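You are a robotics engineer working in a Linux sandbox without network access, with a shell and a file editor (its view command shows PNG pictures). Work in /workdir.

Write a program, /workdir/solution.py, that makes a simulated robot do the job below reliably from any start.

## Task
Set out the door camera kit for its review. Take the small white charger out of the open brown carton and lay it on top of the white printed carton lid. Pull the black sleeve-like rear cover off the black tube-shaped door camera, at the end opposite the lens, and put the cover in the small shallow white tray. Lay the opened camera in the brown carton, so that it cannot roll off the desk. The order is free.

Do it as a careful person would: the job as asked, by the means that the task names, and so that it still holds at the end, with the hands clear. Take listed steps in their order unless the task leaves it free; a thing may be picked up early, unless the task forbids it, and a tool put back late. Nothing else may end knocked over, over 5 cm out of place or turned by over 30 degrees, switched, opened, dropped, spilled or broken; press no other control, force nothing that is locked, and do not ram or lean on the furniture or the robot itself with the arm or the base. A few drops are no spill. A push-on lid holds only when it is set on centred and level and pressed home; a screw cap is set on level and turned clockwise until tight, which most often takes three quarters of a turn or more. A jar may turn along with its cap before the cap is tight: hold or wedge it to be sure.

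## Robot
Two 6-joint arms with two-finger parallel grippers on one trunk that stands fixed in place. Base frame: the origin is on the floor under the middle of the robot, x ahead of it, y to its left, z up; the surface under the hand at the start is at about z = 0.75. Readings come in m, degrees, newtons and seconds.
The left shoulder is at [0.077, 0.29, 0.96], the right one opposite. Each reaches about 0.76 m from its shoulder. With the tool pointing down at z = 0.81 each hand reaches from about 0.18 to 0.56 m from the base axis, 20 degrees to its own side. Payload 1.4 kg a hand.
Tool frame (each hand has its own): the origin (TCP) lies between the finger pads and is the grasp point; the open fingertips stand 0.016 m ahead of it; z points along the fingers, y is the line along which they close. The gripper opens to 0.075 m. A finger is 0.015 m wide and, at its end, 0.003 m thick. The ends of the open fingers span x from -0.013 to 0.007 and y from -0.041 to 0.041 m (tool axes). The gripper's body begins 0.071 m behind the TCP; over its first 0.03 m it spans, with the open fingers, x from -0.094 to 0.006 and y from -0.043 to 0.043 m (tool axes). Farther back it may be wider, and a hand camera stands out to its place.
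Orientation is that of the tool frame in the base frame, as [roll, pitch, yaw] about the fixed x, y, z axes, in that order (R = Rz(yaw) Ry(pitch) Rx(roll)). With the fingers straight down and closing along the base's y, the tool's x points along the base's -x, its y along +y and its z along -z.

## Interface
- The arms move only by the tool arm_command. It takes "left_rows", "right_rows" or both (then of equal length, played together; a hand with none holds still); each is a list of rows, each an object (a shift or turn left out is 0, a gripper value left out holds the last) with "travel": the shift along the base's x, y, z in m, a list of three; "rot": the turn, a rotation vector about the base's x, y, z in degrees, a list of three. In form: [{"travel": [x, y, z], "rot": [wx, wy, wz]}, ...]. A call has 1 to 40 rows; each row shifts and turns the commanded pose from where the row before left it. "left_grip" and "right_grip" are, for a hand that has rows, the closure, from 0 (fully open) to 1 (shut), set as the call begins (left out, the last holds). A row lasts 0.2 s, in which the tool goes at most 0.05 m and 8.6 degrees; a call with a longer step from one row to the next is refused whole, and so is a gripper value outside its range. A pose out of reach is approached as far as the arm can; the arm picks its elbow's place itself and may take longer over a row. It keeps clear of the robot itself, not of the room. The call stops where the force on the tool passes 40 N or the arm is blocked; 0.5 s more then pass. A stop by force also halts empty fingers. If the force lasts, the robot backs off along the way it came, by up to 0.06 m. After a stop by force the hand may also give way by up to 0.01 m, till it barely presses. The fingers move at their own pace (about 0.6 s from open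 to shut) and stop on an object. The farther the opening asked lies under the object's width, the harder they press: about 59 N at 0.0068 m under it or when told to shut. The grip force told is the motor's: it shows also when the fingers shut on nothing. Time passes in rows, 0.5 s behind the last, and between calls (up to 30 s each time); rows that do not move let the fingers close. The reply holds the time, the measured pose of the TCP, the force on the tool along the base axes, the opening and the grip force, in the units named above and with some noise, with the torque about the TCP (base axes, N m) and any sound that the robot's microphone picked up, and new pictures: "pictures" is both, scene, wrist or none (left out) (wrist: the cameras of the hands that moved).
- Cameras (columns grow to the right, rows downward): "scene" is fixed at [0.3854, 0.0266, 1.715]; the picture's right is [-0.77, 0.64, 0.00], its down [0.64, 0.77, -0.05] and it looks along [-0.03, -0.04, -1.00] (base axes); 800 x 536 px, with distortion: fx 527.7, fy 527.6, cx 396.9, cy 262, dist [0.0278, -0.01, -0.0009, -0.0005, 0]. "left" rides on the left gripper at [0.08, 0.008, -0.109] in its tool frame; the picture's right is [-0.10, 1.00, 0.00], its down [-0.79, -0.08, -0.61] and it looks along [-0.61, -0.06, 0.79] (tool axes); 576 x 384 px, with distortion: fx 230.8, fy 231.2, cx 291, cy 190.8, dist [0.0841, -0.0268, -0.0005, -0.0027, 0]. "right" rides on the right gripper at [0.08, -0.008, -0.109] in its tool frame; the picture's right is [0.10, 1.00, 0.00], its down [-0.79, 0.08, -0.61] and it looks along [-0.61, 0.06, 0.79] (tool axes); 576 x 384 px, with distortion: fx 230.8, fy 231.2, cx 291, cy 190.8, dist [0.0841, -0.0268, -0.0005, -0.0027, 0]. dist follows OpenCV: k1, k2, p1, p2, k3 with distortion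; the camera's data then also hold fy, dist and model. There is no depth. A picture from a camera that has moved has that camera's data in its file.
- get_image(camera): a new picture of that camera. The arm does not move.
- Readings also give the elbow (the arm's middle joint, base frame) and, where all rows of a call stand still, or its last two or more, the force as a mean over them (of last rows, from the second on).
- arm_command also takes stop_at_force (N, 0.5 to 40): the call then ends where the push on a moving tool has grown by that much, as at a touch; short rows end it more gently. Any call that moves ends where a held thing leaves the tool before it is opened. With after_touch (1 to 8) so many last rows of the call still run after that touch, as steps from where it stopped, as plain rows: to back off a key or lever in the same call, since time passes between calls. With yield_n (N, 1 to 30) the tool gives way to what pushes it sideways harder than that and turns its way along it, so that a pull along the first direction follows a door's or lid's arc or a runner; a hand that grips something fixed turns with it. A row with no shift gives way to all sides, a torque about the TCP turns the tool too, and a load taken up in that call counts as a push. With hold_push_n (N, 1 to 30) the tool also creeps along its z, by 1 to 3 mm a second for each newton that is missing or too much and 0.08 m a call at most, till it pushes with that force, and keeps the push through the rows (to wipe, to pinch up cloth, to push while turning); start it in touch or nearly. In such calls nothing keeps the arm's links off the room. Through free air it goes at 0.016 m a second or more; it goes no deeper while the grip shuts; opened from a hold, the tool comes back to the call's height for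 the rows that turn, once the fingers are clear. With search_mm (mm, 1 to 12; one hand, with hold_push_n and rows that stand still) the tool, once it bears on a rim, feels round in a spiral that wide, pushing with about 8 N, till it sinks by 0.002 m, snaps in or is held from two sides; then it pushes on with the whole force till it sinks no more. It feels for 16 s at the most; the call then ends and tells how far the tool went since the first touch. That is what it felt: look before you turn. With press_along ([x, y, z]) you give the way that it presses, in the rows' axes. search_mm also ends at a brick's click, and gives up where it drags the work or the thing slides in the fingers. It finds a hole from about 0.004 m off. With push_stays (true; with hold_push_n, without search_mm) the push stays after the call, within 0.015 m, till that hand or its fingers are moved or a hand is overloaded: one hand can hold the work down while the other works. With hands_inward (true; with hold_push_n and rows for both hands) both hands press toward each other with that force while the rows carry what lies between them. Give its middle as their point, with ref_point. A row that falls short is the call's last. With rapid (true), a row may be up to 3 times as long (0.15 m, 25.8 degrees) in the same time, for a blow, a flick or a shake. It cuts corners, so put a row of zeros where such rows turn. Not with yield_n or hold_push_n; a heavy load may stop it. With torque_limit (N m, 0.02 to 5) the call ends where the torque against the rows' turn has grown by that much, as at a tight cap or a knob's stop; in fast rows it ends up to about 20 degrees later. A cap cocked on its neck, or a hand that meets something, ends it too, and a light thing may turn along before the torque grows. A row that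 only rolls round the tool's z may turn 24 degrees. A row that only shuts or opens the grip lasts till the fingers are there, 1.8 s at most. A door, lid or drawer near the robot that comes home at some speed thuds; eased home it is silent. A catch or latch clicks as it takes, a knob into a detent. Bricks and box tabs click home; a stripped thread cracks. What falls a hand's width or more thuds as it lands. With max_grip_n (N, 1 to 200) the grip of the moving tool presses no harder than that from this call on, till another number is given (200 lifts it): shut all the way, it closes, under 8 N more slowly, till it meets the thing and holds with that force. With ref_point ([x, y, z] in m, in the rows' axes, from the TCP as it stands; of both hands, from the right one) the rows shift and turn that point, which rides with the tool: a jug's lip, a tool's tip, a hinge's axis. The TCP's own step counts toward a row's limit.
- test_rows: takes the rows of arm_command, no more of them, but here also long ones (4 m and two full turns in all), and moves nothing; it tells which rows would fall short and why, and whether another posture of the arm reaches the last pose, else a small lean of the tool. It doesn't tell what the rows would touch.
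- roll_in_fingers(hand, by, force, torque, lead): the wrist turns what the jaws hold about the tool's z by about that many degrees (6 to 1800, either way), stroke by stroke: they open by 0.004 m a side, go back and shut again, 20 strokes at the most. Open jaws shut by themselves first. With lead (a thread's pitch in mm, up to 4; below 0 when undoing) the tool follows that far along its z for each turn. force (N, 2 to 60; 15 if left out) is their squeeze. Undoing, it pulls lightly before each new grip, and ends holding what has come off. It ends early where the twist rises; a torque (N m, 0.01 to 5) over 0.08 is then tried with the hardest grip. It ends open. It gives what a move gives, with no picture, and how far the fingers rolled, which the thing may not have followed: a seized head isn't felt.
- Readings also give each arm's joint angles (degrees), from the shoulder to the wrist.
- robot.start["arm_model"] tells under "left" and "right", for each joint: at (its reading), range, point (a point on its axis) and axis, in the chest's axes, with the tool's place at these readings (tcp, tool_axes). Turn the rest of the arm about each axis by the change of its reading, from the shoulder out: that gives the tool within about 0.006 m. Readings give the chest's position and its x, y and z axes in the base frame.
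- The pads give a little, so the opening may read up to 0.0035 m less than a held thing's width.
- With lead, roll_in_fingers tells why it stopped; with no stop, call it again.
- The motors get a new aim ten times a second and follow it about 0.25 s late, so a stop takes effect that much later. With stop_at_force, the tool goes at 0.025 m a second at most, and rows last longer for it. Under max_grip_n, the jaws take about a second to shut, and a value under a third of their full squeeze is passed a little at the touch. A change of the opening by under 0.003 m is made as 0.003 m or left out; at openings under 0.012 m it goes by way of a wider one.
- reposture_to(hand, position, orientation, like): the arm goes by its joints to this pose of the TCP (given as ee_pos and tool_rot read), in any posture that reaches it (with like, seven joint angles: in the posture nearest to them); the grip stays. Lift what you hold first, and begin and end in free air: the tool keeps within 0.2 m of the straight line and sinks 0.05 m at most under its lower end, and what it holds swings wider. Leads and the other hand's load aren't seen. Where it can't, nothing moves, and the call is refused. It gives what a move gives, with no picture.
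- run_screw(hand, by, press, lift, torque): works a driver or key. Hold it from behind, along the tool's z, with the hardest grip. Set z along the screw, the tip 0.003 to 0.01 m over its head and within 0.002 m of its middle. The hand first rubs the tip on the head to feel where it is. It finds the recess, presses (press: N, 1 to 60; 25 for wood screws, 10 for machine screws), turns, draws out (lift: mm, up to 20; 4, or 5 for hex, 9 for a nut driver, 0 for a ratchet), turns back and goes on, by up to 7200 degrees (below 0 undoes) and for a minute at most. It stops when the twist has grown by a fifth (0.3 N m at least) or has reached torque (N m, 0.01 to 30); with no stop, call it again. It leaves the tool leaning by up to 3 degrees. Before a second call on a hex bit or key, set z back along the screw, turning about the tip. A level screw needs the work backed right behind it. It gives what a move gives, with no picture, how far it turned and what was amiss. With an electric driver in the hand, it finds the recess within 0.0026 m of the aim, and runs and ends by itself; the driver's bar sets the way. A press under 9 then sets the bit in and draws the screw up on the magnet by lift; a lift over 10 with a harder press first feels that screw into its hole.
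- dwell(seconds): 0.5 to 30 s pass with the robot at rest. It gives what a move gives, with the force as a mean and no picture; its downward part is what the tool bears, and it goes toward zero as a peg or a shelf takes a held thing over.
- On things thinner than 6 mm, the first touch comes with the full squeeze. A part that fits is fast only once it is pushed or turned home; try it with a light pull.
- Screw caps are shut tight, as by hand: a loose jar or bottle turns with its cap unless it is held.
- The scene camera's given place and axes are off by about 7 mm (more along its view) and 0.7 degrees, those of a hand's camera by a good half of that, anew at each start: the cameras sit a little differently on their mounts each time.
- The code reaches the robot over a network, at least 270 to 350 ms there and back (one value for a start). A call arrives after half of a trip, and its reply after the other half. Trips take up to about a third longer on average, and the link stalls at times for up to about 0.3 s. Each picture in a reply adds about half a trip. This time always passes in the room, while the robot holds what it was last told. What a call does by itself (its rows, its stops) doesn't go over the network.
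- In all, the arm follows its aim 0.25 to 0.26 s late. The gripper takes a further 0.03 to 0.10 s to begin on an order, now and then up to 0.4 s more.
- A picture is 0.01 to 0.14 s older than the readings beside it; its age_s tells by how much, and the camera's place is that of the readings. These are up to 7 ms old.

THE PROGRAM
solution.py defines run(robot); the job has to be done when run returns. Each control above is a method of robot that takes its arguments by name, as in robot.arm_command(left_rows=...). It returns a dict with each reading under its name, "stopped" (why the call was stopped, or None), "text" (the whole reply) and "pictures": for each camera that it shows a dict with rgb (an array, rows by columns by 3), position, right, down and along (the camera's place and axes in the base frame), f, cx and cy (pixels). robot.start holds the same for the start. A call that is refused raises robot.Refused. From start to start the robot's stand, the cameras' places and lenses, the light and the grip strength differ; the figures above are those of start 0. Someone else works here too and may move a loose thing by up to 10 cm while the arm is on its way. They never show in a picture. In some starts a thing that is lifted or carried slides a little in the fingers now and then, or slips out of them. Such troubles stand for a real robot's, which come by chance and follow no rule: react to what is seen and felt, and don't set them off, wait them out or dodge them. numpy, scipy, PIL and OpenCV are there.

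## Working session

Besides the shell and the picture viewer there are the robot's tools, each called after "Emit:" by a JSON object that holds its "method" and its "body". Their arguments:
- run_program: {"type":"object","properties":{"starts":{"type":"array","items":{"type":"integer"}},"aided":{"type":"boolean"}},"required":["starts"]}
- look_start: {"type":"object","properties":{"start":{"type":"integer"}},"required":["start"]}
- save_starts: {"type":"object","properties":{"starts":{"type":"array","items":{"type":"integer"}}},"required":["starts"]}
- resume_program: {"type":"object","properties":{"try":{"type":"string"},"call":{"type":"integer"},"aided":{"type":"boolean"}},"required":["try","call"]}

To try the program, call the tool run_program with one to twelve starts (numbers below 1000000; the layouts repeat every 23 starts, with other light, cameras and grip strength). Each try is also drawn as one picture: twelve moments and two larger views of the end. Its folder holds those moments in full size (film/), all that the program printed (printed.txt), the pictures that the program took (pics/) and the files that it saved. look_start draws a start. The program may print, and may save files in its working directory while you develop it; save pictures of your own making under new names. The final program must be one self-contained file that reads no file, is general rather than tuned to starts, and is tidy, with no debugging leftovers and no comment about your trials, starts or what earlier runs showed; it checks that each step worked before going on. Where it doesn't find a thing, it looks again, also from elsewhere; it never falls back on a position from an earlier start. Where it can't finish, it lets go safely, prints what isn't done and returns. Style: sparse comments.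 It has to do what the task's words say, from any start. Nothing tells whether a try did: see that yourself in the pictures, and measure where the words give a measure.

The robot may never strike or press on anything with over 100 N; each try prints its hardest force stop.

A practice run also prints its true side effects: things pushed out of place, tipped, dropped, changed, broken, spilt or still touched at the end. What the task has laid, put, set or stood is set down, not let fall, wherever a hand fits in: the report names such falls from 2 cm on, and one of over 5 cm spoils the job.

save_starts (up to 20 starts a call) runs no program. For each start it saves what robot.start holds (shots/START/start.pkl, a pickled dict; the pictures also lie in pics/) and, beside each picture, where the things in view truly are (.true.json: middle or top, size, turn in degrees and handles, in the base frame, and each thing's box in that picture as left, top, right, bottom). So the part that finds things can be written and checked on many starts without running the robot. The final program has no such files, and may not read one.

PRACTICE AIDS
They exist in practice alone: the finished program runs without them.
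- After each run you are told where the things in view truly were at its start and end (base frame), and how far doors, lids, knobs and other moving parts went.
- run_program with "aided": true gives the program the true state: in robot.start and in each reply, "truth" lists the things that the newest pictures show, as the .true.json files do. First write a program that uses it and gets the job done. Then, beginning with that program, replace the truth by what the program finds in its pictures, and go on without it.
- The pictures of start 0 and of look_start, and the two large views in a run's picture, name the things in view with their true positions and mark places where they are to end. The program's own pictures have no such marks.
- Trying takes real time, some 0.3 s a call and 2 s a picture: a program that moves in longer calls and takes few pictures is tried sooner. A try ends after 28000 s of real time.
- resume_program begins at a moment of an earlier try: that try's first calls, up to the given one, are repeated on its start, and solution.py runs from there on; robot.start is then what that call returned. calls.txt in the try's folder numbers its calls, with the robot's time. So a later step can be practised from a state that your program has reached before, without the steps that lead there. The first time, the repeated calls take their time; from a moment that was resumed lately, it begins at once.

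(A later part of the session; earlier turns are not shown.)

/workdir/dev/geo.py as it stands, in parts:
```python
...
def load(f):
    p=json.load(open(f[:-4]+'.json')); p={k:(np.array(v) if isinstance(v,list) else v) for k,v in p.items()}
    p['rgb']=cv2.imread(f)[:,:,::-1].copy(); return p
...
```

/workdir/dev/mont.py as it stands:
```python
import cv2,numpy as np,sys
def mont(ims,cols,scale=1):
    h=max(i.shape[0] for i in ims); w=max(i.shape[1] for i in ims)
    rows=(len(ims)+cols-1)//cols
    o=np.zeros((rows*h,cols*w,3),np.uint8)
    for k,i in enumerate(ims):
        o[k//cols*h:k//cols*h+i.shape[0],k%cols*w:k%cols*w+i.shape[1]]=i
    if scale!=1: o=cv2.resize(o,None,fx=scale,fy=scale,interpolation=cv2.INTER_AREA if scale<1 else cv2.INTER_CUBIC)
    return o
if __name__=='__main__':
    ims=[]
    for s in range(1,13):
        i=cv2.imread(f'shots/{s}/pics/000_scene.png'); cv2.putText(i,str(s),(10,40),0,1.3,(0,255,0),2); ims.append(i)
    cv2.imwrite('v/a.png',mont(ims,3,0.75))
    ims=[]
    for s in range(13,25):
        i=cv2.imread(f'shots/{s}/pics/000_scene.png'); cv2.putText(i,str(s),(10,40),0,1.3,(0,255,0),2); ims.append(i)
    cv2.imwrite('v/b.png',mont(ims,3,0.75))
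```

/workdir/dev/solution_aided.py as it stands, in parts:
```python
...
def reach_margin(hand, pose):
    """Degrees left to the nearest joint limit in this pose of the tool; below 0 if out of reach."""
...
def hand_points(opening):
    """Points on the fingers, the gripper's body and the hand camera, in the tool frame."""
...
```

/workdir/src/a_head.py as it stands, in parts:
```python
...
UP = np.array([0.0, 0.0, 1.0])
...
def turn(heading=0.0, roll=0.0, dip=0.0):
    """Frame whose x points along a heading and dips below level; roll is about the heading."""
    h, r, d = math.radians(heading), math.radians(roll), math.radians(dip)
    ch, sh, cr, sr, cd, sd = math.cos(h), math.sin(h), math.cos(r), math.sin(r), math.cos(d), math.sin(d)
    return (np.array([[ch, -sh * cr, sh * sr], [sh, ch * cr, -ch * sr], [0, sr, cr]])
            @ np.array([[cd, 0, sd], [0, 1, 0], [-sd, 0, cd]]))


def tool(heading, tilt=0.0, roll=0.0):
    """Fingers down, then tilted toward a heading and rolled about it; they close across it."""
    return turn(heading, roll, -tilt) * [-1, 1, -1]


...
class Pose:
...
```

```bash
cd /workdir && cat src/c_motion.py && cat dev/aided1.py
```

```text
# ---------------------------------------------------------------- reach and clearance

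JOINT_RANGE = np.array([[-148, 173], [-88, 118], [20, 175], [-88, 88], [2, 178], [-118, 118]])
FULL_OPENING = 0.075


def shoulder(hand):
    return np.array([0.06, 0.3 * SIDE[hand], 0.96])


def bearing(hand, point):
    return heading_of(point - shoulder(hand))


def reach_margin(hand, pose):
    """Degrees left to the nearest joint limit in this pose of the tool; below 0 if out of reach."""
    upper, fore = 0.264, 0.2522
    wrist = pose([-0.044, 0, -0.1663]) - shoulder(hand)
    azimuth = heading_of(wrist)
    m = turn(-azimuth) @ pose.R
    pitch = math.atan2(-m[2, 2], m[0, 2])
    out = math.hypot(wrist[0], wrist[1]) - 0.02 - 0.074 * math.cos(pitch)
    high = wrist[2] + 0.074 * math.sin(pitch)
    c = (out * out + high * high - upper ** 2 - fore ** 2) / (2 * upper * fore)
    if abs(c) >= 1:
        return -20 - 100 * (abs(c) - 1)
    bend = math.acos(c)
    lift = math.atan2(out, high) - math.atan2(fore * math.sin(bend), upper + fore * math.cos(bend))
    q = np.degrees([0, lift, bend, pitch - lift - bend, math.asin(np.clip(m[1, 2], -1, 1)),
                    math.atan2(m[1, 0], m[1, 1])]) + [-SIDE[hand] * azimuth, 0, 13.8, 76.2, 90, 0]
    return min((q - JOINT_RANGE[:, 0]).min(), (JOINT_RANGE[:, 1] - q).min())


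def hand_points(opening):
    """Points on the fingers, the gripper's body and the hand camera, in the tool frame."""
    points = []
    for z in np.arange(0.016, -0.06, -0.008):
        back = np.interp(z, [-0.06, -0.035, 0.016], [-0.09, -0.044, -0.002])
        thick = np.interp(z, [-0.06, 0.016], [0.021, 0.003])
        for x in np.linspace(back, 0.006, 2 + int((0.006 - back) / 0.012)):
            points += [(x, s * (opening / 2 + t), z) for s in (-1, 1) for t in (0, thick)]
    points += itertools.product((-0.094, -0.044, 0.006), (-0.043, 0, 0.043), (-0.071, -0.1))
    points += itertools.product((0.07, 0.105), (-0.025, 0, 0.025), (-0.095, -0.135))
    return np.array(points)


def obstacles(world, without=()):
    """Upright slabs (pose, half length, half width, top) for the known things."""
    slabs = []
    for name, pose in world.items():
        if name in without:
            continue
        if name in ("carton", "tray"):
            x, y, z = BOXES[name]
            walls = [([s * x / 2, 0, 0], 0.001, y / 2) for s in (-1, 1)] + [([0, s * y / 2, 0], x / 2, 0.001) for s in (-1, 1)]
            slabs += [(Pose(pose(at), turn(pose.heading)), hx, hy, pose.p[2] + z) for at, hx, hy in walls]
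        else:
            frame = Pose(pose.p, turn(pose.heading))
            points = frame.inv(pose(POINTS[name]))
            low, high = points.min(0), points.max(0)
            slabs.append((Pose(frame((low + high) / 2), frame.R), *(high - low)[:2] / 2, pose.p[2] + high[2]))
    return slabs


def clearance(points, slabs):
    least = 1.0
    for frame, hx, hy, top in slabs:
        local = (points - frame.p) @ frame.R
        gaps = np.c_[np.abs(local[:, :2]) - [hx, hy], points[:, 2] - top]
        least = min(least, (np.linalg.norm(np.maximum(gaps, 0), axis=1) + np.minimum(gaps.max(1), 0)).min())
    return least


# ---------------------------------------------------------------- the arms

class Arms:
    def __init__(self, robot):
        self.robot = robot
        self.reading = robot.start
        self.aim = {hand: self.pose(hand) for hand in HANDS}
        self.held = {}

    def pose(self, hand):
        R = Rotation.from_euler("xyz", self.reading[hand + "_tool_rot"], degrees=True).as_matrix()
        return Pose(self.reading[hand + "_ee_pos"], R)

    def opening(self, hand):
        return self.reading[hand + "_opening"]

    def picture(self, camera):
        return self.robot.get_image(camera=camera)["pictures"][camera]

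    def play(self, paths, **options):
        """Runs lists of poses, one row each, and checks that nothing was met or lost."""
        count = max(map(len, paths.values()))
        for first in range(0, count, 40):
            rows = {}
            for hand, path in paths.items():
                rows[hand + "_rows"] = []
                for k in range(first, min(count, first + 40)):
                    pose, before = path[min(k, len(path) - 1)], self.aim[hand]
                    rows[hand + "_rows"].append({"travel": (pose.p - before.p).tolist(),
                                                 "rot": angle_between(pose.R, before.R).tolist()})
                    self.aim[hand] = pose
            try:
                self.reading = self.robot.arm_command(**rows, **options)
                stopped = self.reading["stopped"]
            except self.robot.Refused as refusal:
                stopped = str(refusal)
            lost = [hand for hand, load in self.held.items() if self.opening(hand) < load.width - 0.009]
            if stopped:
                self.aim.update({hand: self.pose(hand) for hand in paths})
            if lost:
                raise Retry(" and ".join(f"the {self.held.pop(hand).name} slipped out" for hand in lost))
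            if stopped:
                raise Retry(f"the arm was stopped: {stopped}")

    def line(self, hand, goal, step=0.015):
        start = self.aim[hand]
        twist = angle_between(goal.R, start.R)
        count = max(1, math.ceil(norm(goal.p - start.p) / step), math.ceil(norm(twist) / 6))
        return [Pose(start.p + t * (goal.p - start.p), spin(np.radians(t * twist)) @ start.R)
                for t in np.arange(1, count + 1) / count]

    def arc(self, hand, goal, step=0.03):
        """A path that turns the tool the way round that the wrist allows."""
        def angles(pose):
            h, roll, dip = Rotation.from_matrix(pose.R * [-1, 1, -1]).as_euler("ZXY", degrees=True)
            return np.array([bearing(hand, pose.p) + wrap(h - bearing(hand, pose.p)), -dip, roll])

        start = self.aim[hand]
        a, b = angles(start), angles(goal)
        count = max(1, math.ceil(norm(goal.p - start.p) / step), math.ceil(np.abs(b - a).sum() / 8))
        return [Pose(start.p + t * (goal.p - start.p), tool(*(a + t * (b - a))))
                for t in np.arange(1, count + 1) / count]

    def resync(self, hand):
        if norm(self.aim[hand].p - self.pose(hand).p) > 0.03:
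            self.aim[hand] = self.pose(hand)

    def travel(self, hand, goal, **options):
        self.resync(hand)
        self.play({hand: self.arc(hand, goal)}, **options)

    def shift(self, hand, by, step=0.015):
        self.play({hand: self.line(hand, self.aim[hand] + by, step)})

    def settle(self, hand, goal, tolerance=0.002, tries=3):
        """Corrects the aim until the soft joints have brought the tool to the goal."""
        for _ in range(tries):
            now, aim = self.pose(hand), self.aim[hand]
            if norm(goal.p - now.p) < tolerance and norm(angle_between(goal.R, now.R)) < 2:
                break
            self.play({hand: self.line(hand, Pose(aim.p + goal.p - now.p, goal.R @ now.R.T @ aim.R), 0.008)})
        return norm(goal.p - self.pose(hand).p)

    def approach(self, hand, goal, back=UP, tries=3):
        """Comes in along a straight line, shedding the joints' lag before the last stretch."""
        self.play({hand: self.line(hand, goal + 0.022 * back)})
        self.settle(hand, goal + 0.012 * back, tries=1)
        return self.settle(hand, goal, tries=tries)

    def jaws(self, hand, opening):
        closure = float(np.clip(1 - opening / FULL_OPENING, 0, 1))
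        self.play({hand: [self.aim[hand]] * 3}, **{hand + "_grip": closure})
        return self.opening(hand)

    def rise(self, hand, height):
        """Lifts straight up as far as the arm reaches, then draws in while lifting."""
        self.resync(hand)
        pose, path = self.aim[hand], []
        while pose.p[2] < height - 0.002:
            pose = pose + min(0.015, height - pose.p[2]) * UP
            for _ in range(4):
                if reach_margin(hand, pose) < 3:
                    pose = pose + -0.004 * turn(bearing(hand, pose.p))[:, 0]
            path.append(pose)
        if path:
            self.play({hand: path})

    def park(self):
        for hand in HANDS:
            self.rise(hand, 0.88)
        goals = {hand: Pose([0.24, 0.50 * SIDE[hand], 0.98], tool(45 * SIDE[hand], 10)) for hand in HANDS}
        paths = {hand: self.arc(hand, goals[hand], 0.04) for hand in HANDS if norm(self.pose(hand).p - goals[hand].p) > 0.03}
        if paths:
            self.play(paths)


import pickle
class Load:
    def __init__(s,name,width,grip): s.name,s.width,s.grip=name,width,grip
class Spy:
    def __init__(s,robot): s.r=robot; s.start=robot.start; s.Refused=robot.Refused; s.log=[]; s.tag='start'; s.truth={}; s.take(robot.start,'start',{})
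    def take(s,r,k,kw):
        for t in r.get('truth',[]): s.truth[t['name']]=t
        s.log.append(dict(tag=s.tag,call=k,kw={a:b for a,b in kw.items() if 'rows' not in a},r=r))
    def __getattr__(s,k):
        def f(**kw):
            r=getattr(s.r,k)(**kw); s.take(r,k,kw); return r
        return f
def true_world(spy):
    T=spy.truth; w={}
    for n,k in (('carton','camera carton'),('lid','carton lid'),('tray','parts tray')):
        if k in T: w[n]=Pose(T[k]['centre'][:2]+[DESK],turn(T[k]['yaw']+180))
    c=np.array(T['door camera']['centre']); 
    w['camera']=Pose(c,turn(heading_of(np.array(T['rear cover']['centre'])-np.array(T['fisheye lens']['centre'])),0,-3))
    t=T['usb charger']; w['charger']=Pose(t['centre'],turn(t['yaw']+90,0,90-t['tilt']))
    return w
def look(A,spy,hand,tag):
    spy.tag=tag; A.picture(hand); spy.tag=''; return true_world(spy)
def best(hand,cands,need=12):
    sc=[(min(reach_margin(hand,c),reach_margin(hand,c+0.05*UP)),i) for i,c in enumerate(cands)]
    for m,i in sc:
        if m>need: return i
    return max(sc)[1]
def pick(A,spy,hand,name,grasps,opening):
    w=true_world(spy)
    for _ in range(3):
        gs=grasps(w[name]); g=gs[best(hand,gs)]
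        hv=g+0.055*UP
        A.travel(hand,g+0.09*UP+-0.02*turn(bearing(hand,g.p))[:,0],**{hand+'_grip':1-opening/0.075}); A.travel(hand,hv)
        old=w[name]; w=look(A,spy,hand,'hover '+name)
        if norm(old.p-w[name].p)<0.01: break
        print('MOVED',name,old.p,w[name].p)
    A.approach(hand,g); look(A,spy,hand,'at '+name)
    op=A.jaws(hand,0); print('grip',name,op)
    if op<0.015: raise Retry('missed')
    A.held[hand]=Load(name,op,g.inv*w[name]); look(A,spy,hand,'gripped '+name)
def place(A,spy,hand,Rs,tilt):
    load=A.held[hand]; name=load.name; goal=GOALS[name]; w=true_world(spy)
    for _ in range(3):
        G=w[goal]; b=bearing(hand,G.p)
        cs=[resting(name,G.p+(0.012*turn(G.heading)[:,0] if name=='opened camera' else 0),R,DESK+FLOORS[goal])*load.grip.inv for R in Rs(G)]
        c=cs[best(hand,cs)]
        vs=[]
        for t in (5,15,25,35):
            R=tool(b,t); d=R@[-0.2,0,0.98]
            vs.append(Pose(G.p+0.02*UP-0.235*d-R@[0.08,0,-0.109],R))
        v=vs[best(hand,vs,5)]
        A.travel(hand,v); w=look(A,spy,hand,'over '+goal)
        if norm(G.p-w[goal].p)<0.01: break
        print('MOVED',goal,G.p,w[goal].p)
    A.travel(hand,c+0.06*UP); look(A,spy,hand,'hover '+goal)
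    A.approach(hand,c+-0.002*UP,tries=2); look(A,spy,hand,'at '+goal)
    del A.held[hand]; A.jaws(hand,load.width+0.012); A.rise(hand,c.p[2]+0.07); look(A,spy,hand,'left '+goal)
    A.rise(hand,0.88); A.travel(hand,v); look(A,spy,hand,'after '+goal)
def run(robot):
    spy=Spy(robot); A=Arms(spy)
    try:
        A.park(); look(A,spy,'scene','survey')
        pick(A,spy,'left','charger',lambda c:[Pose(c([-0.019,0,0]),tool(c.heading,a)) for a in (10,14,18,22,26,30,35)],0.066)
        A.rise('left',0.885); look(A,spy,'left','lifted charger')
        place(A,spy,'left',lambda G:[turn(G.heading+h,0,d) for h in (180,-135,-90) for d in (24,30,36)],0)
        A.park(); look(A,spy,'scene','survey2')
        pick(A,spy,'left','camera',lambda c:[Pose(c([WAIST_AT,0,0])+0.006*UP,tool(c.heading,28,b)) for b in (0,-5,-10,-15,-20,-25,-30)],0.056)
        A.rise('left',0.85); look(A,spy,'left','lifted camera')
        C=Pose([0.45,-0.06,0.845],turn(-105,15)); e=C.R[:,0]
        A.travel('left',C*Pose([WAIST_AT,0,0.006],tool(0,28,0)))
        A.travel('right',Pose([0.36,-0.28,0.90],tool(60,40)),right_grip=0.15)
        look(A,spy,'left','show'); 
        C=A.pose('left')*A.held['left'].grip
        g=Pose(C([0.028,0,0]),tool(75,65,-15))
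        A.travel('right',Pose(g.p+0.05*e+0.02*UP,tool(75,40,-15))); look(A,spy,'right','cover 40')
        A.travel('right',g+0.05*e); look(A,spy,'right','cover far')
        if spy.log[-1]['r'].get('truth') and 'rear cover' in spy.truth: g=Pose(np.array(spy.truth['rear cover']['centre'])+0.005*e,g.R)
        A.approach('right',g,e); look(A,spy,'right','at cover'); look(A,spy,'left','at cover')
        op=A.jaws('right',0); print('grip cover',op)
        A.held['right']=Load('cover',op,g.inv*Pose(g.p-0.005*e,turn(-105,15)))
        d0=A.pose('right').p-A.pose('left').p
        A.shift('right',0.08*e,0.005); print('pulled',(A.pose('right').p-A.pose('left').p-d0)@e,'pop' in A.reading['text'])
        A.held['left'].name='opened camera'
        look(A,spy,'right','pulled'); look(A,spy,'left','pulled')
        A.travel('right',Pose([0.40,-0.25,0.85],tool(45,40)))
        A.rise('left',0.87)
        place(A,spy,'left',lambda G:[turn(G.heading,b,-3) for b in (0,-5,-10,-15,-20,5,10)],0)
        A.travel('left',Pose([0.3,0.4,0.95],tool(20,10)))
        place(A,spy,'right',lambda G:[turn(G.heading+180+h,b,-d) for h in (0,-20) for d in (20,25,15) for b in (0,15,-15)],0)
    except Retry as e:
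        print('RETRY',e, A.reading['stopped'],[l for l in A.reading['text'].split('\n') if 'heard' in l], 'after',[l['tag'] for l in spy.log if l['tag']][-1])
        for h in HANDS: look(A,spy,h,'trouble')
    finally:
        try:
            A.held={}; A.park(); look(A,spy,'scene','final')
        finally:
            for l in spy.log:
                l['r']=dict(l['r'])
            pickle.dump(spy.log,open('log.pkl','wb'))
```

```bash
cd /workdir && cat dev/vis.py dev/data.py dev/thand.py dev/tscene.py dev/tscene2.py dev/show.py dev/replay.py dev/trace.py; ls runs; ls runs/006_start2; cat shots/0/pics/000_scene.true.json | head -120
```

```text
import os,cv2,numpy as np
G={}
for f in ('a_head','b_vision','c_motion'): exec(compile(open(f'src/{f}.py').read(),f,'exec'),G)
globals().update({k:v for k,v in G.items() if not k.startswith('__')})
def draw(view,items,half=None,size=480,label='',gamma=.6,centre=None):
    """items: list of (model,pose,colour)"""
    im=(255*(np.clip(view.pixels[:,:,2::-1]-8,0,255)/255.)**gamma)
    im=(im*(0.7+0.3*view.pixels[:,:,3:])).astype(np.uint8)
    P=[view.project(m(p,view.camera.p,0.003)[0]) for m,p,_ in items]
    allp=np.vstack(P); c=(allp.min(0)+allp.max(0))/2 if centre is None else np.array(centre); h=half or np.ptp(allp,axis=0).max()*0.62+6
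    s=size/(2*h); M=np.array([[s,0,size/2-s*c[0]],[0,s,size/2-s*c[1]]])
    o=cv2.warpAffine(im,M,(size,size),flags=cv2.INTER_CUBIC)
    for q,(_,_,col) in zip(P,items):
        for u in q@M[:,:2].T+M[:,2]:
            if np.abs(u).max()<5000: cv2.circle(o,(int(u[0]*16),int(u[1]*16)),20,col,-1,cv2.LINE_AA,4)
    cv2.putText(o,label,(4,16),0,0.5,(0,0,0),3); cv2.putText(o,label,(4,16),0,0.5,(0,255,255),1)
    return o
def hand_pose(r,h): return Pose(r[h+'_ee_pos'],Rotation.from_euler('xyz',r[h+'_tool_rot'],degrees=True).as_matrix())
def true_world(T):
    w={}
    for n,k in (('carton','camera carton'),('lid','carton lid'),('tray','parts tray')):
        if k in T: w[n]=Pose(T[k]['centre'][:2]+[DESK],turn(T[k]['yaw']+180))
    if 'door camera' in T and 'fisheye lens' in T:
        c=np.array(T['door camera']['centre']); d=c-np.array(T['fisheye lens']['centre'])
        w['camera']=w['opened camera']=Pose(c,turn(heading_of(d),0,-math.degrees(math.asin(d[2]/norm(d)))))
    if 'usb charger' in T:
        t=T['usb charger']; w['charger']=Pose(t['centre'],turn(t['yaw']+90,0,90-t['tilt']))
    if 'rear cover' in T:
        t=T['rear cover']; w['cover']=Pose(t['centre'],turn(t['yaw']+90,0,90-t['tilt']))
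    return w
import pickle,glob,numpy as np,re,os
def shots(runs,pat):
    for run in sorted(glob.glob('runs/'+runs)):
        if not os.path.exists(run+'/log.pkl'): continue
        log=pickle.load(open(f'{run}/log.pkl','rb')); reading=None; T={}
        for k,l in enumerate(log):
            r=l['r']
            if 'left_ee_pos' in r: reading=r
            T=dict(T); T.update({t['name']:t for t in r.get('truth',[])})
            for c,p in r.get('pictures',{}).items():
                if re.search(pat,f"{l['tag']} {c}"): yield dict(run=run[5:],k=k,tag=l['tag'],cam=c,pic=p,reading=reading,truth=T)
from vis import *
from data import shots
from mont import mont
import sys,pickle
HS=[.015,.015,.008,3,3,8]
def hview(s,mount,load=None):
    h=s['cam']; T=hand_pose(s['reading'],h); v=View(s['pic'],-T.R@mount[h])
    for f in fingers(s['reading'][h+'_opening']): v.hide(T(f))
    v.hide(T(block(-0.094,0.007,0.13,-0.1,-0.06)))
    if s['tag'].startswith(('over','hover')) and s['tag'].split()[1] in BOXES: v.hide(T([[x,y,z] for x in(-.02,.04) for y in(-.02,.02) for z in (-.02,.01)]))
    return v,T
def mounts(run):
    S=pickle.load(open(f'runs/{run}/log.pkl','rb'))[0]['r']; m={}
    for h in HANDS:
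        T=hand_pose(S,h); q,p=fit(View(S['pictures'][h]),fingertips(S[h+'_opening']),T,[.006]*3+[.01]*3,.012); m[h]=T.inv(p.p)
    return m
if __name__=='__main__':
  ims=[]; last=None
  for s in shots('00[56]*',sys.argv[1]):
    if s['run']!=last: M=mounts(s['run']); last=s['run']
    v,T=hview(s,M); w=true_world(s['truth']); world={}; line=s['run'][9:]+' '+s['tag']
    for nb in sys.argv[2].split(','):
        n,b=(nb.split('@')+[None])[:2]
        rough=candidates(v,n,world,b,w[n].p,0.04,(0,) if b else (-.012,0,.012)); q,p=best_fit(v,n,world,rough,HS)
        if p is None: line+=' none'; continue
        world[n]=p
        far=[r for r in rough if norm((r[1].p-p.p)[:2])>0.02 or norm(angle_between(r[1].R,p.R))>25]; q2,p2=best_fit(v,n,world,far,HS)
        dh=wrap(p.heading-w[n].heading); dh=wrap(2*dh)/2 if n in('tray','carton','cover') else dh
        line+=f' |{n[:5]} {q:.2f}/{q2:.2f} d{np.round((p.p-w[n].p)*1000).astype(int)} h{dh:.0f} t{np.degrees(np.arccos(min(1,p.R[:,2]@w[n].R[:,2]))):.0f}'
    ims.append(draw(v,[(edges(n,b,world.get(b)),p,(0,255,0))],size=310,label=f'{s["run"][9:]} {q:.2f}'))
    print(line,flush=True)
  cv2.imwrite('v/'+(sys.argv[3] if len(sys.argv)>3 else 'a')+'.png',mont(ims,6))
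from vis import *
from data import shots
from mont import mont
import time,sys
SP=[.01,.01,.001,.01,.01,8]
ims=[]
for s in shots(sys.argv[1],sys.argv[2]):
    v=View(s['pic']); w=true_world(s['truth']); world={}; line=s['run'][4:]+' '+s['tag']; t=time.time()
    for n in sys.argv[3].split(','):
        if n=='charger': rough=candidates(v,n,world,'carton',world['carton'].p,0.06); rank=0
        else:
            P=patches(v,n,np.array([0.5,0]),0.45); d=[norm(p-w[n].p[:2]) for p in P]; rank='%d:%d'%(np.argmin(d),min(d)*1000)
            rough=[c for p in P for c in candidates(v,n,world,None,p,0.04)[:4]]
        q,p=refined(v,n,world,rough,SP,count=8); world[n]=p
        far=[r for r in rough if norm((r[1].p-p.p)[:2])>0.05 or (n=='charger' and norm(angle_between(r[1].R,p.R))>25)]; q2,p2=refined(v,n,world,far,SP)
        dh=wrap(p.heading-w[n].heading); dh=wrap(2*dh)/2 if n in('tray','carton') else dh
        line+=f' |{n[:4]} r{rank} {q:.2f}/{q2:.2f} e{norm((p.p-w[n].p)[:2])*1000:.0f} {dh:.0f}'
        if len(ims)<40 and n!='lid':
            b='carton' if n=='charger' else None
            ims+= [draw(v,[(edges(n,b,world.get(b)),x,(0,255,0))],size=240,label=f'{s["run"][9:]} {n} {y:.2f}') for x,y in((p,q),(p2,q2)) if x is not None]
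    print(line,f'{time.time()-t:.1f}s',flush=True)
cv2.imwrite('v/a.png',mont(ims,8))
from vis import *
from data import shots
from mont import mont
SP=[.01,.01,.001,.01,.01,8]
ims=[]
for s in shots(sys.argv[1] if len((sys:=__import__('sys')).argv)>1 else '00[56]*','(survey2?|final) scene'):
    v=View(s['pic']); w=true_world(s['truth']); world={}; line=s['run'][9:]+' '+s['tag']
    for n in BOXES: world[n]=refined(v,n,world,candidates(v,n,world,None,w[n].p,0.03,[w[n].R]),SP)[1]
    for n,b in (('charger','lid'),('charger','carton'),('opened camera','carton'),('cover','tray')):
        q,p=refined(v,n,world,candidates(v,n,world,b,world[b].p,0.045),SP)
        there=n in w and within(w[n].p,b,w[b]) and (n!='cover' or 1)
        line+=f' |{n[:5]} {b[:3]} {"YES" if there else "no "} {q:.2f}'+(f' e{norm((p.p-w[n].p-world[b].p+w[b].p)[:2])*1000:.0f}' if there and p else '')
        if s['tag']=='final' and p and b+n!='cartoncharger': ims.append(draw(v,[(edges(n,b,world.get(b)),p,(0,255,0))],size=210,label=f'{s["run"][9:]} {q:.2f}'))
    print(line,flush=True)
cv2.imwrite('v/a.png',mont(ims,9))
import sys,pickle,cv2,numpy as np
from mont import mont
run=sys.argv[1]; log=pickle.load(open(f'{run}/log.pkl','rb'))
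pat=sys.argv[2] if len(sys.argv)>2 else ''
import re
ims=[]
for k,l in enumerate(log[1:],1):
    for c,p in l['r'].get('pictures',{}).items():
        if not re.search(pat,l['tag']+' '+c): continue
        i=(255*(p['rgb'][:,:,::-1]/255.)**.65).astype(np.uint8); i=cv2.resize(i,(576,384),interpolation=cv2.INTER_AREA)
        cv2.putText(i,f"{k} {l['tag']} {c}",(5,372),0,0.75,(0,255,0),2); ims.append(i)
cols=int(sys.argv[3]) if len(sys.argv)>3 else 5
cv2.imwrite('v/a.png',mont(ims,cols,min(1,1900/576/cols)))
import pickle,sys,numpy as np,os
G={}
exec(open('solution.py').read().replace("pickle.dump(spy.log,open('log.pkl','wb'))","pass"),G)
class Fake:
    class Refused(Exception): pass
    def __init__(s,log): s.log=log; s.k=0; s.start=log[0]['r']
    def __getattr__(s,n):
        def f(**kw): s.k+=1; return s.log[s.k]['r']
        return f
A=G['Arms']; old=A.approach; oldplay=A.play
def approach(self,hand,goal,back=G['UP'],tries=3):
    self.tr=[(self.aim[hand],self.pose(hand))]; self.h=hand
    r=old(self,hand,goal,back,tries)
    f=lambda v:'(%3.0f%4.0f%4.0f)'%tuple(v*1000)
    print(hand[0],' '.join(f(a.p-goal.p)+'>'+f(p.p-goal.p) for a,p in self.tr[1:]),'rot',np.round(G['angle_between'](self.pose(hand).R,goal.R)),'lag0',f(self.tr[0][1].p-self.tr[0][0].p)); self.tr=None; return r
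def play(self,paths,**o):
    oldplay(self,paths,**o)
    if getattr(self,'tr',None): self.tr.append((self.aim[self.h],self.pose(self.h)))
A.approach=approach; A.play=play
for run in sys.argv[1:]:
    print(run); 
    try: G['run'](Fake(pickle.load(open(f'runs/{run}/log.pkl','rb'))))
    except Exception as e: print(repr(e))
import sys,pickle,numpy as np
log=pickle.load(open(f'{sys.argv[1]}/log.pkl','rb'))
a,b=int(sys.argv[2]),int(sys.argv[3]); names=sys.argv[4].split(',')
for k,l in list(enumerate(log))[a:b]:
    r=l['r']; T={t['name']:t for t in r.get('truth',[])}
    s=f"{k} {l['tag'] or l['call']} t={r.get('clock')} L{r.get('left_ee_pos')} {r.get('left_opening')} R{r.get('right_ee_pos')} {r.get('right_opening')} "
    s+=' '.join(f"{n[:6]}{T[n]['centre']}{T[n]['yaw']:.0f}/{T[n]['tilt']}" for n in names if n in T)
    print(s.replace(', ',','),r.get('stopped') or '',r.get('heard',''))
003_start0
004_start0
005_start1
006_start10
006_start12
006_start19
006_start2
006_start24
006_start3
006_start4
006_start5
006_start6
006_start7
calls.txt
film
film.png
log.pkl
pics
printed.txt
solution.py
{"time_s": 0.0, "things": [{"name": "usb charger", "centre": [0.539, 0.111, 0.779], "size": [0.038, 0.022, 0.064], "yaw": -135.0, "tilt": 31, "foot_top_z": [0.746, 0.812], "box": [350, 366, 374, 392]}, {"name": "carton lid", "centre": [0.29, -0.106, 0.761], "size": [0.136, 0.091, 0.022], "yaw": -135.0, "tilt": 0, "foot_top_z": [0.75, 0.772], "box": [362, 156, 419, 236]}, {"name": "door camera", "centre": [0.467, -0.018, 0.767], "size": [0.035, 0.035, 0.059], "yaw": 131.0, "tilt": 87, "foot_top_z": [0.742, 0.793], "box": [336, 278, 354, 300]}, {"name": "camera carton", "centre": [0.551, 0.1, 0.775], "size": [0.13, 0.085, 0.05], "yaw": -135.0, "tilt": 0, "foot_top_z": [0.75, 0.8], "box":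 [321, 336, 378, 418]}, {"name": "fisheye lens", "centre": [0.437, -0.047, 0.765], "size": [0.03, 0.03, 0.015], "yaw": -19.0, "tilt": 93, "foot_top_z": [0.748, 0.782], "box": [340, 268, 357, 277]}, {"name": "focus ring", "centre": [0.444, -0.04, 0.765], "handles": [[0.444, -0.04, 0.765]], "moves": "turns", "axis": [-0.72, -0.69, -0.06], "pivot": [0.444, -0.04, 0.765], "now": 60.0, "shut_open": [0.0, 120.0], "box": [343, 275, 353, 279]}, {"name": "camera antenna", "centre": [0.441, -0.026, 0.757], "handles": [[0.446, -0.022, 0.758]], "moves": "turns", "axis": [0.42, -0.37, -0.83], "pivot": [0.462, -0.007, 0.759], "now": 0.9, "shut_open": [0.0, 90.0], "box": [352, 264, 358, 296]}, {"name": "rear cover", "centre": [0.485, -0.002, 0.769], "size": [0.031, 0.031, 0.036], "yaw": 131.0, "tilt": 87, "foot_top_z": [0.746, 0.791], "box": [334, 297, 354, 319]}, {"name": "parts tray", "centre": [0.587, -0.134, 0.755], "size": [0.085, 0.06, 0.01], "yaw": -135.0, "tilt": 0, "foot_top_z": [0.75, 0.76], "box": [235, 262, 275, 312]}, {"name": "power bank", "centre": [0.294, -0.514, 0.761], "size": [0.062, 0.022, 0.094], "yaw": -65.0, "tilt": 90, "foot_top_z": [0.75, 0.772], "box": [221, -5, 275, 58]}, {"name": "usb cable", "centre": [0.651, -0.251, 0.755], "corners": [[0.697, -0.274, 0.753], [0.694, -0.232, 0.759], [0.611, -0.248, 0.758], [0.608, -0.273, 0.752]], "top_z": 0.76, "box": [159, 236, 206, 283]}]}
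```

View /workdir/start0/pics/000_scene.png

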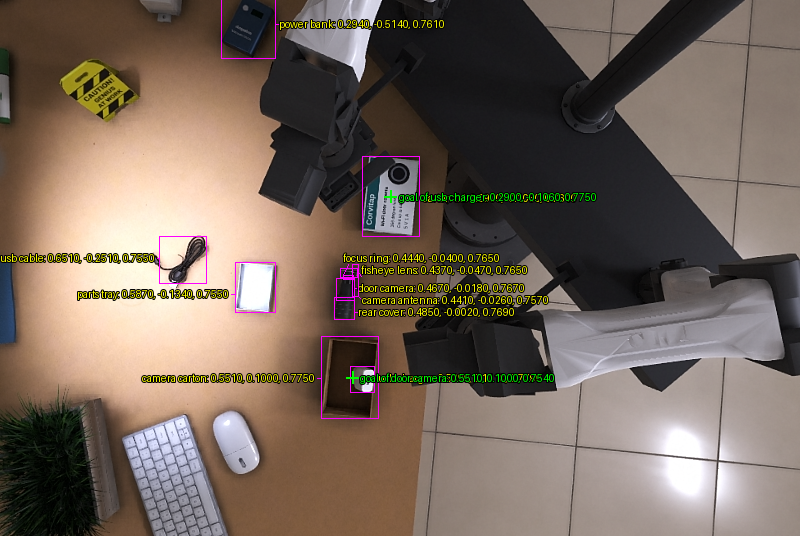

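```bash
cd /workdir && python3 dev/show.py runs/006_start2 '' 5 && cat runs/006_start2/printed.txt | head -20
```

```text
grip charger 0.0375
grip camera 0.0219
grip cover 0.0299
pulled 0.06962951542004153 True
```

View /workdir/v/a.png

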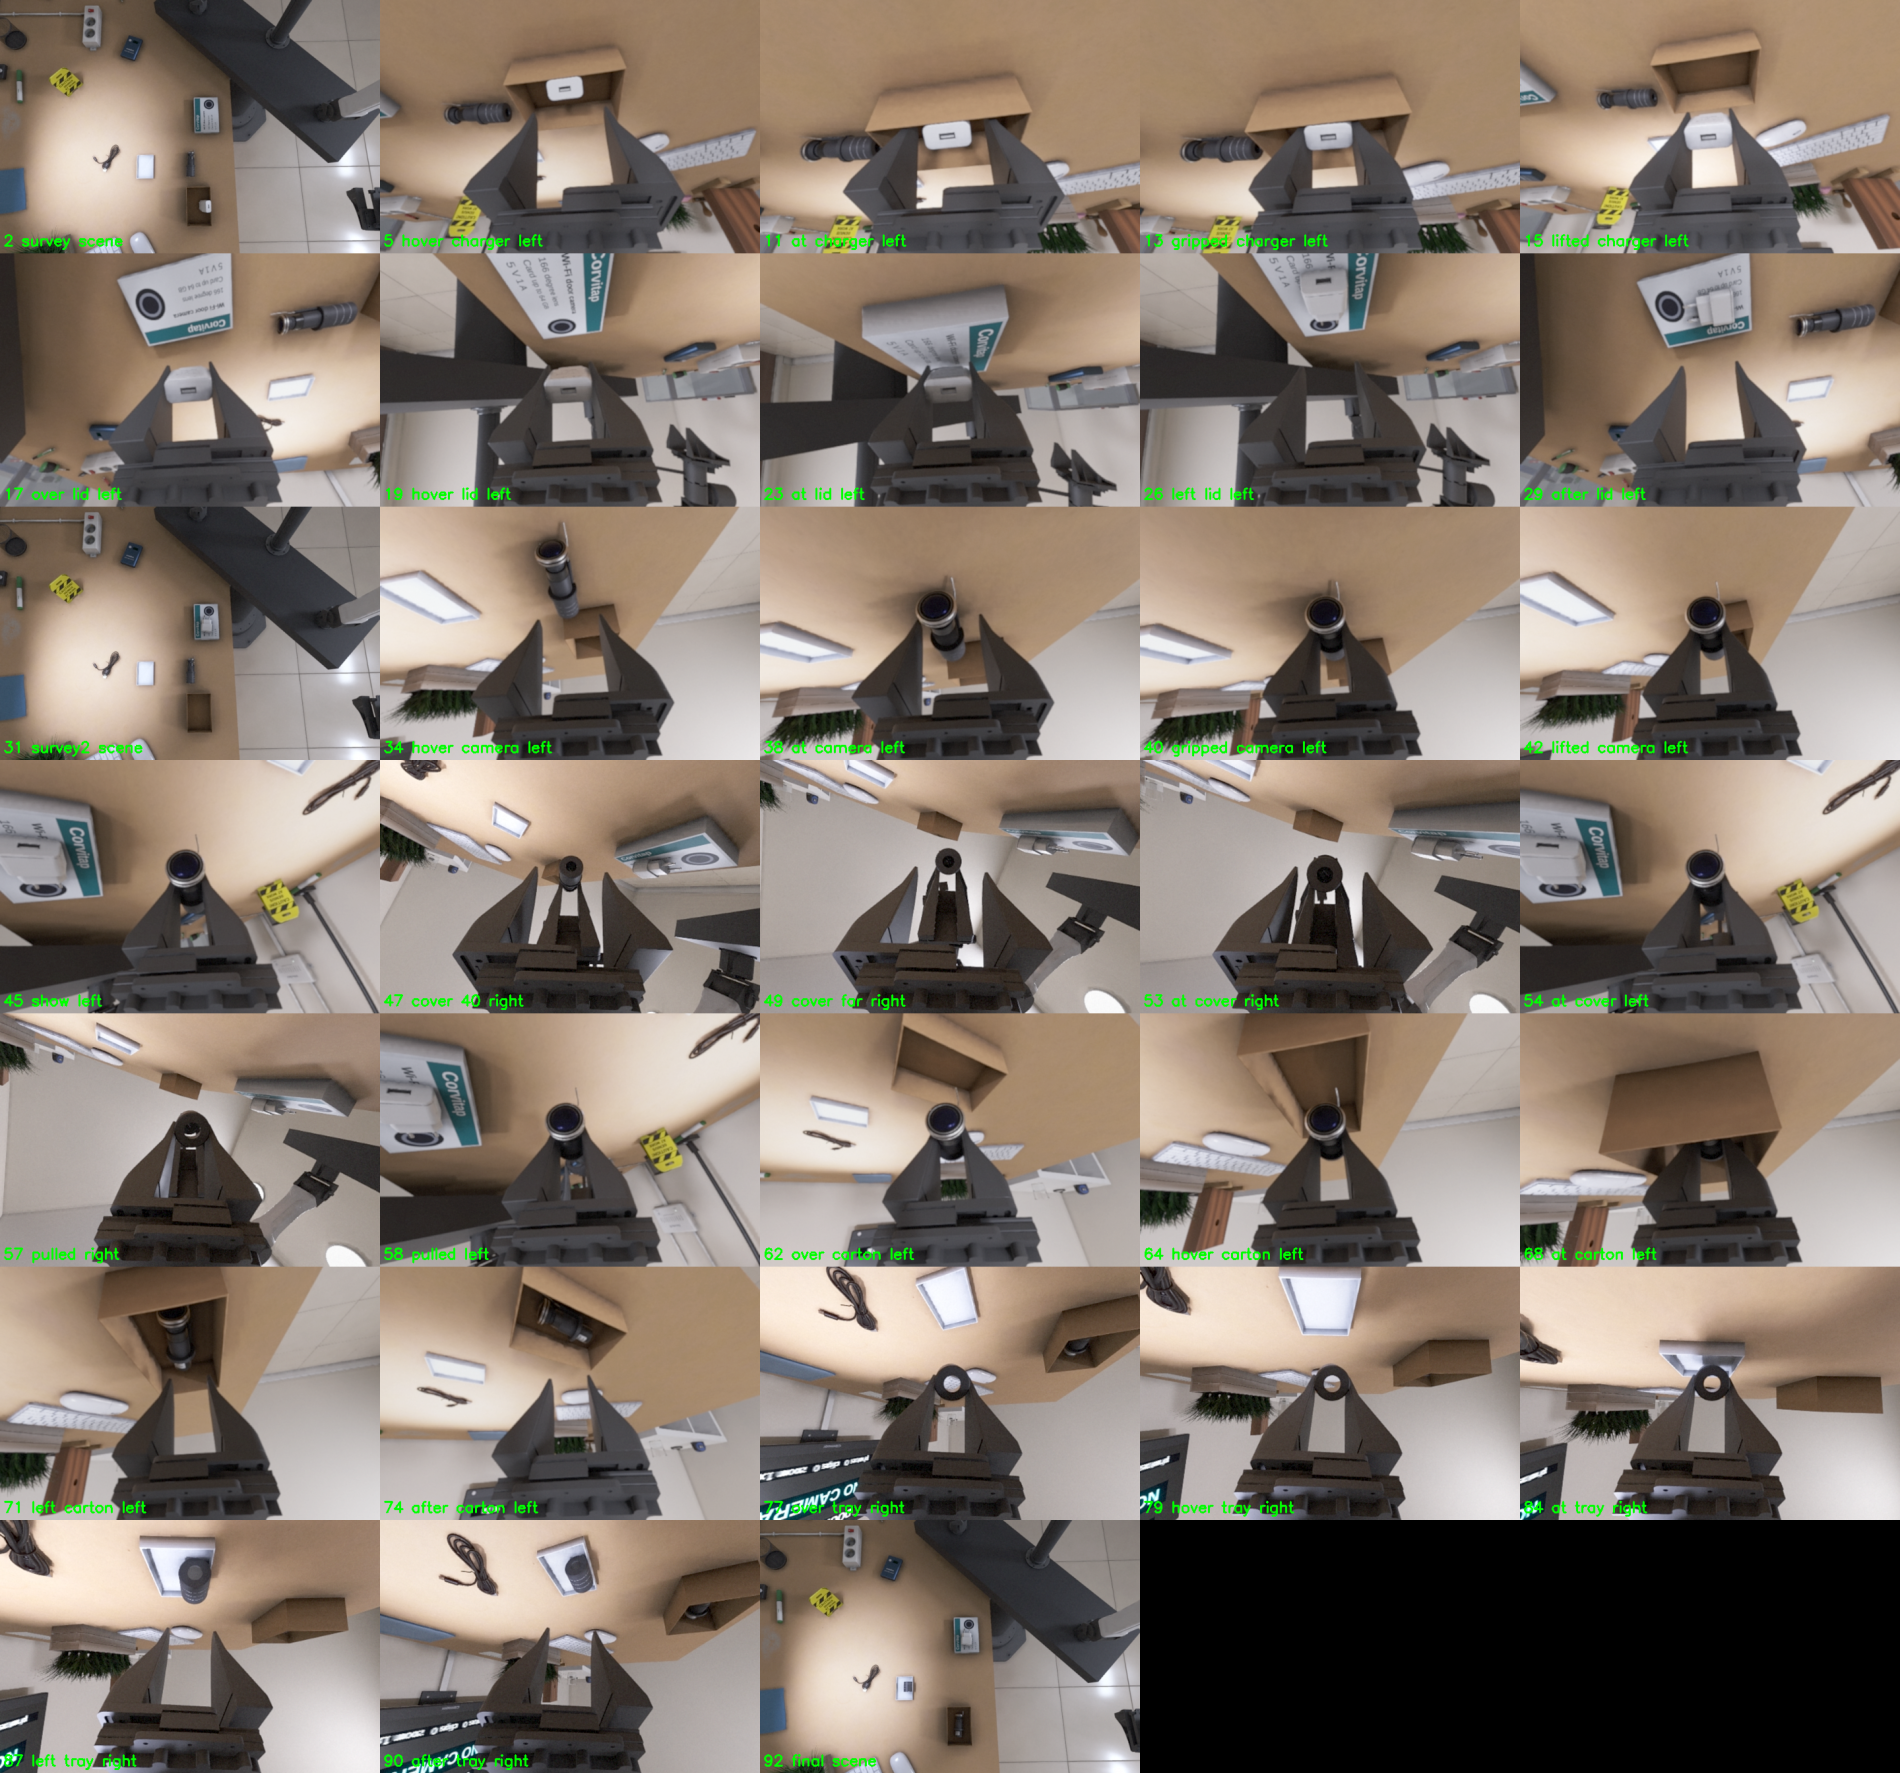

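```bash
cd /workdir && cat > dev/t.py <<'EOF'
from vis import *
import pickle
log=pickle.load(open('runs/006_start2/log.pkl','rb'))
for l in log:
    if 'pop' in l['r'].get('text',''):
        print([ (k,v) for k,v in l['r'].items() if k not in('truth','pictures','text')]); print([x for x in l['r']['text'].split('\n') if 'pop' in x])
print({k:v for k,v in log[5]['r']['pictures']['left'].items() if k!='rgb'})
res=[]
for x,y,z,h,roll,up in itertools.product((.42,.45,.48),(-.08,-.05,-.02,.01),(.84,.855),(-90,-97,-105,-112,-120),(0,10,20,30),(0,8,16,24)):
    C=Pose([x,y,z],turn(h,roll,-up)); m=[]
    for t in (22,32):
        L=C*Pose([-.025,0,0],tool(0,t)); m.append(reach_margin('left',L))
        for s in (.033,.083,.115):
            Rr=C*Pose([s,0,0],tool(180,98-t)); m.append(reach_margin('right',Rr))
    low=min((C*Pose([.033,0,0],tool(180,76)))(hand_points(.06))[:,2].min(),L(hand_points(.03))[:,2].min())
    res.append((min(m),low,x,y,z,h,roll,up))
for r in sorted([r for r in res if r[1]>0.795],reverse=True)[:25]: print(np.round(r,3))
for lay in ((0,0),(0,.071),(.035,.106)):
    p=np.array([.467+lay[0],-.018+lay[1],.767])+turn(43.5)@[-.025,0,0]
    print(lay)
    for t in (20,25,30,35,40):
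        print(t,[int(min(reach_margin('left',Pose(p+d*UP,tool(43.5,t,r))) for d in (0,.05))) for r in (0,-5,-10,-15,-20,-25,-30)])
EOF
python3 dev/t.py
```

```text
[('stopped', None), ('clock', 88.0), ('left_ee_pos', [0.4508, -0.0439, 0.8515]), ('left_tool_rot', [163.4, 27.5, 67.3]), ('left_wrist_force', [-3.8, 1.2, -0.9]), ('left_wrist_torque', [-0.08, 0.0, 0.02]), ('left_opening', 0.0219), ('left_gripper_force', 58.5), ('left_joint angles', [39.2, 41.2, 0.0, 80.7, 32.9, 69.9, -64.9]), ('left_elbow', [0.2097, 0.1771, 1.1589]), ('right_ee_pos', [0.4269, -0.1524, 0.8385]), ('right_tool_rot', [-148.2, 60.7, -76.9]), ('right_wrist_force', [3.1, 2.1, -3.6]), ('right_wrist_torque', [-0.03, -0.05, -0.1]), ('right_opening', 0.0297), ('right_gripper_force', 59.1), ('right_joint angles', [5.4, 20.5, 0.0, 139.3, -25.3, 36.4, -54.9]), ('right_elbow', [0.1719, -0.2888, 1.2072]), ("right joints allow a turn about the tool's z of", [180.0, -60.0]), ('chest position', [-0.0, 0.0001, 0.9599]), ('chest axes', [[1.0, 0.0, 0.0], [0.0, 1.0, 0.0], [0.0, 0.0, 1.0]]), ('heard', 'pop')]
['heard: pop']
{'position': array([0.4976, 0.3049, 0.9408]), 'right': array([0.7644, 0.6441, 0.0262]), 'down': array([ 0.3849, -0.4886,  0.783 ]), 'along': array([ 0.5172, -0.5885, -0.6215]), 'f': 230.8, 'cx': 291.0, 'cy': 190.8, 'fy': 231.2, 'dist': array([ 0.0841, -0.0268, -0.0005, -0.0027,  0.    ]), 'model': 'radial', 'age_s': 0.016}
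[ 4.6503e+01  8.0400e-01  4.8000e-01  1.0000e-02  8.5500e-01 -9.0000e+01
  3.0000e+01  2.4000e+01]
[ 4.5286e+01  8.0500e-01  4.2000e-01  1.0000e-02  8.5500e-01 -9.0000e+01
  2.0000e+01  2.4000e+01]
[ 4.4303e+01  8.0500e-01  4.5000e-01  1.0000e-02  8.5500e-01 -9.0000e+01
  2.0000e+01  2.4000e+01]
[ 4.3874e+01  8.0500e-01  4.5000e-01 -5.0000e-02  8.5500e-01 -9.7000e+01
  2.0000e+01  2.4000e+01]
[ 4.3494e+01  8.0500e-01  4.8000e-01  1.0000e-02  8.5500e-01 -9.0000e+01
  2.0000e+01  2.4000e+01]
[ 4.3085e+01  8.0500e-01  4.8000e-01 -5.0000e-02  8.5500e-01 -9.7000e+01
  2.0000e+01  2.4000e+01]
[ 4.2967e+01  8.0400e-01  4.8000e-01 -2.0000e-02  8.5500e-01 -9.0000e+01
  3.0000e+01  2.4000e+01]
[ 4.2683e+01  8.0400e-01  4.5000e-01  1.0000e-02  8.5500e-01 -9.0000e+01
  3.0000e+01  2.4000e+01]
[ 4.2151e+01  8.0500e-01  4.2000e-01 -2.0000e-02  8.5500e-01 -9.0000e+01
  2.0000e+01  2.4000e+01]
[ 4.2029e+01  8.0400e-01  4.8000e-01 -2.0000e-02  8.5500e-01 -9.7000e+01
  3.0000e+01  2.4000e+01]
[ 4.1927e+01  8.0500e-01  4.5000e-01 -2.0000e-02  8.5500e-01 -9.7000e+01
  2.0000e+01  2.4000e+01]
[ 4.1821e+01  8.0400e-01  4.5000e-01 -2.0000e-02  8.5500e-01 -9.0000e+01
  3.0000e+01  2.4000e+01]
[ 4.1806e+01  8.0700e-01  4.2000e-01  1.0000e-02  8.5500e-01 -9.0000e+01
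  1.0000e+01  2.4000e+01]
[ 4.1762e+01  8.0400e-01  4.8000e-01 -8.0000e-02  8.5500e-01 -9.7000e+01
  3.0000e+01  2.4000e+01]
[ 4.1519e+01  8.1300e-01  4.8000e-01  1.0000e-02  8.5500e-01 -9.7000e+01
  3.0000e+01  1.6000e+01]
[ 4.1495e+01  8.0500e-01  4.5000e-01 -2.0000e-02  8.5500e-01 -9.0000e+01
  2.0000e+01  2.4000e+01]
[ 4.1422e+01  8.0400e-01  4.8000e-01 -5.0000e-02  8.5500e-01 -9.7000e+01
  3.0000e+01  2.4000e+01]
[ 4.1163e+01  8.0700e-01  4.5000e-01  1.0000e-02  8.5500e-01 -9.0000e+01
  1.0000e+01  2.4000e+01]
[ 4.1148e+01  8.0700e-01  4.2000e-01 -5.0000e-02  8.5500e-01 -9.7000e+01
  1.0000e+01  2.4000e+01]
[ 4.0959e+01  8.0500e-01  4.8000e-01 -2.0000e-02  8.5500e-01 -9.0000e+01
  2.0000e+01  2.4000e+01]
[ 4.0805e+01  8.0500e-01  4.8000e-01 -2.0000e-02  8.5500e-01 -9.7000e+01
  2.0000e+01  2.4000e+01]
[ 4.08e+01  8.04e-01  4.80e-01  1.00e-02  8.55e-01 -9.70e+01  3.00e+01
  2.40e+01]
[ 4.0794e+01  8.0700e-01  4.5000e-01 -5.0000e-02  8.5500e-01 -9.7000e+01
  1.0000e+01  2.4000e+01]
[ 4.0741e+01  8.0500e-01  4.5000e-01 -8.0000e-02  8.5500e-01 -9.7000e+01
  2.0000e+01  2.4000e+01]
[ 4.0678e+01  8.1400e-01  4.5000e-01  1.0000e-02  8.5500e-01 -9.7000e+01
  2.0000e+01  1.6000e+01]
(0, 0)
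20 [15, 28, 32, 32, 32, 32, 32]
25 [16, 28, 30, 30, 30, 30, 30]
30 [15, 28, 28, 28, 28, 28, 28]
35 [15, 26, 26, 26, 26, 26, 26]
40 [13, 24, 24, 24, 24, 24, 24]
(0, 0.071)
20 [31, 39, 39, 39, 39, 39, 39]
25 [32, 37, 37, 37, 37, 37, 37]
30 [33, 36, 36, 36, 36, 36, 36]
35 [34, 34, 34, 34, 34, 34, 34]
40 [32, 32, 32, 32, 32, 32, 32]
(0.035, 0.106)
20 [32, 41, 45, 45, 45, 45, 45]
25 [34, 43, 44, 44, 44, 44, 43]
30 [36, 43, 43, 43, 43, 42, 42]
35 [38, 41, 41, 41, 41, 41, 41]
40 [40, 40, 40, 40, 40, 40, 39]
```

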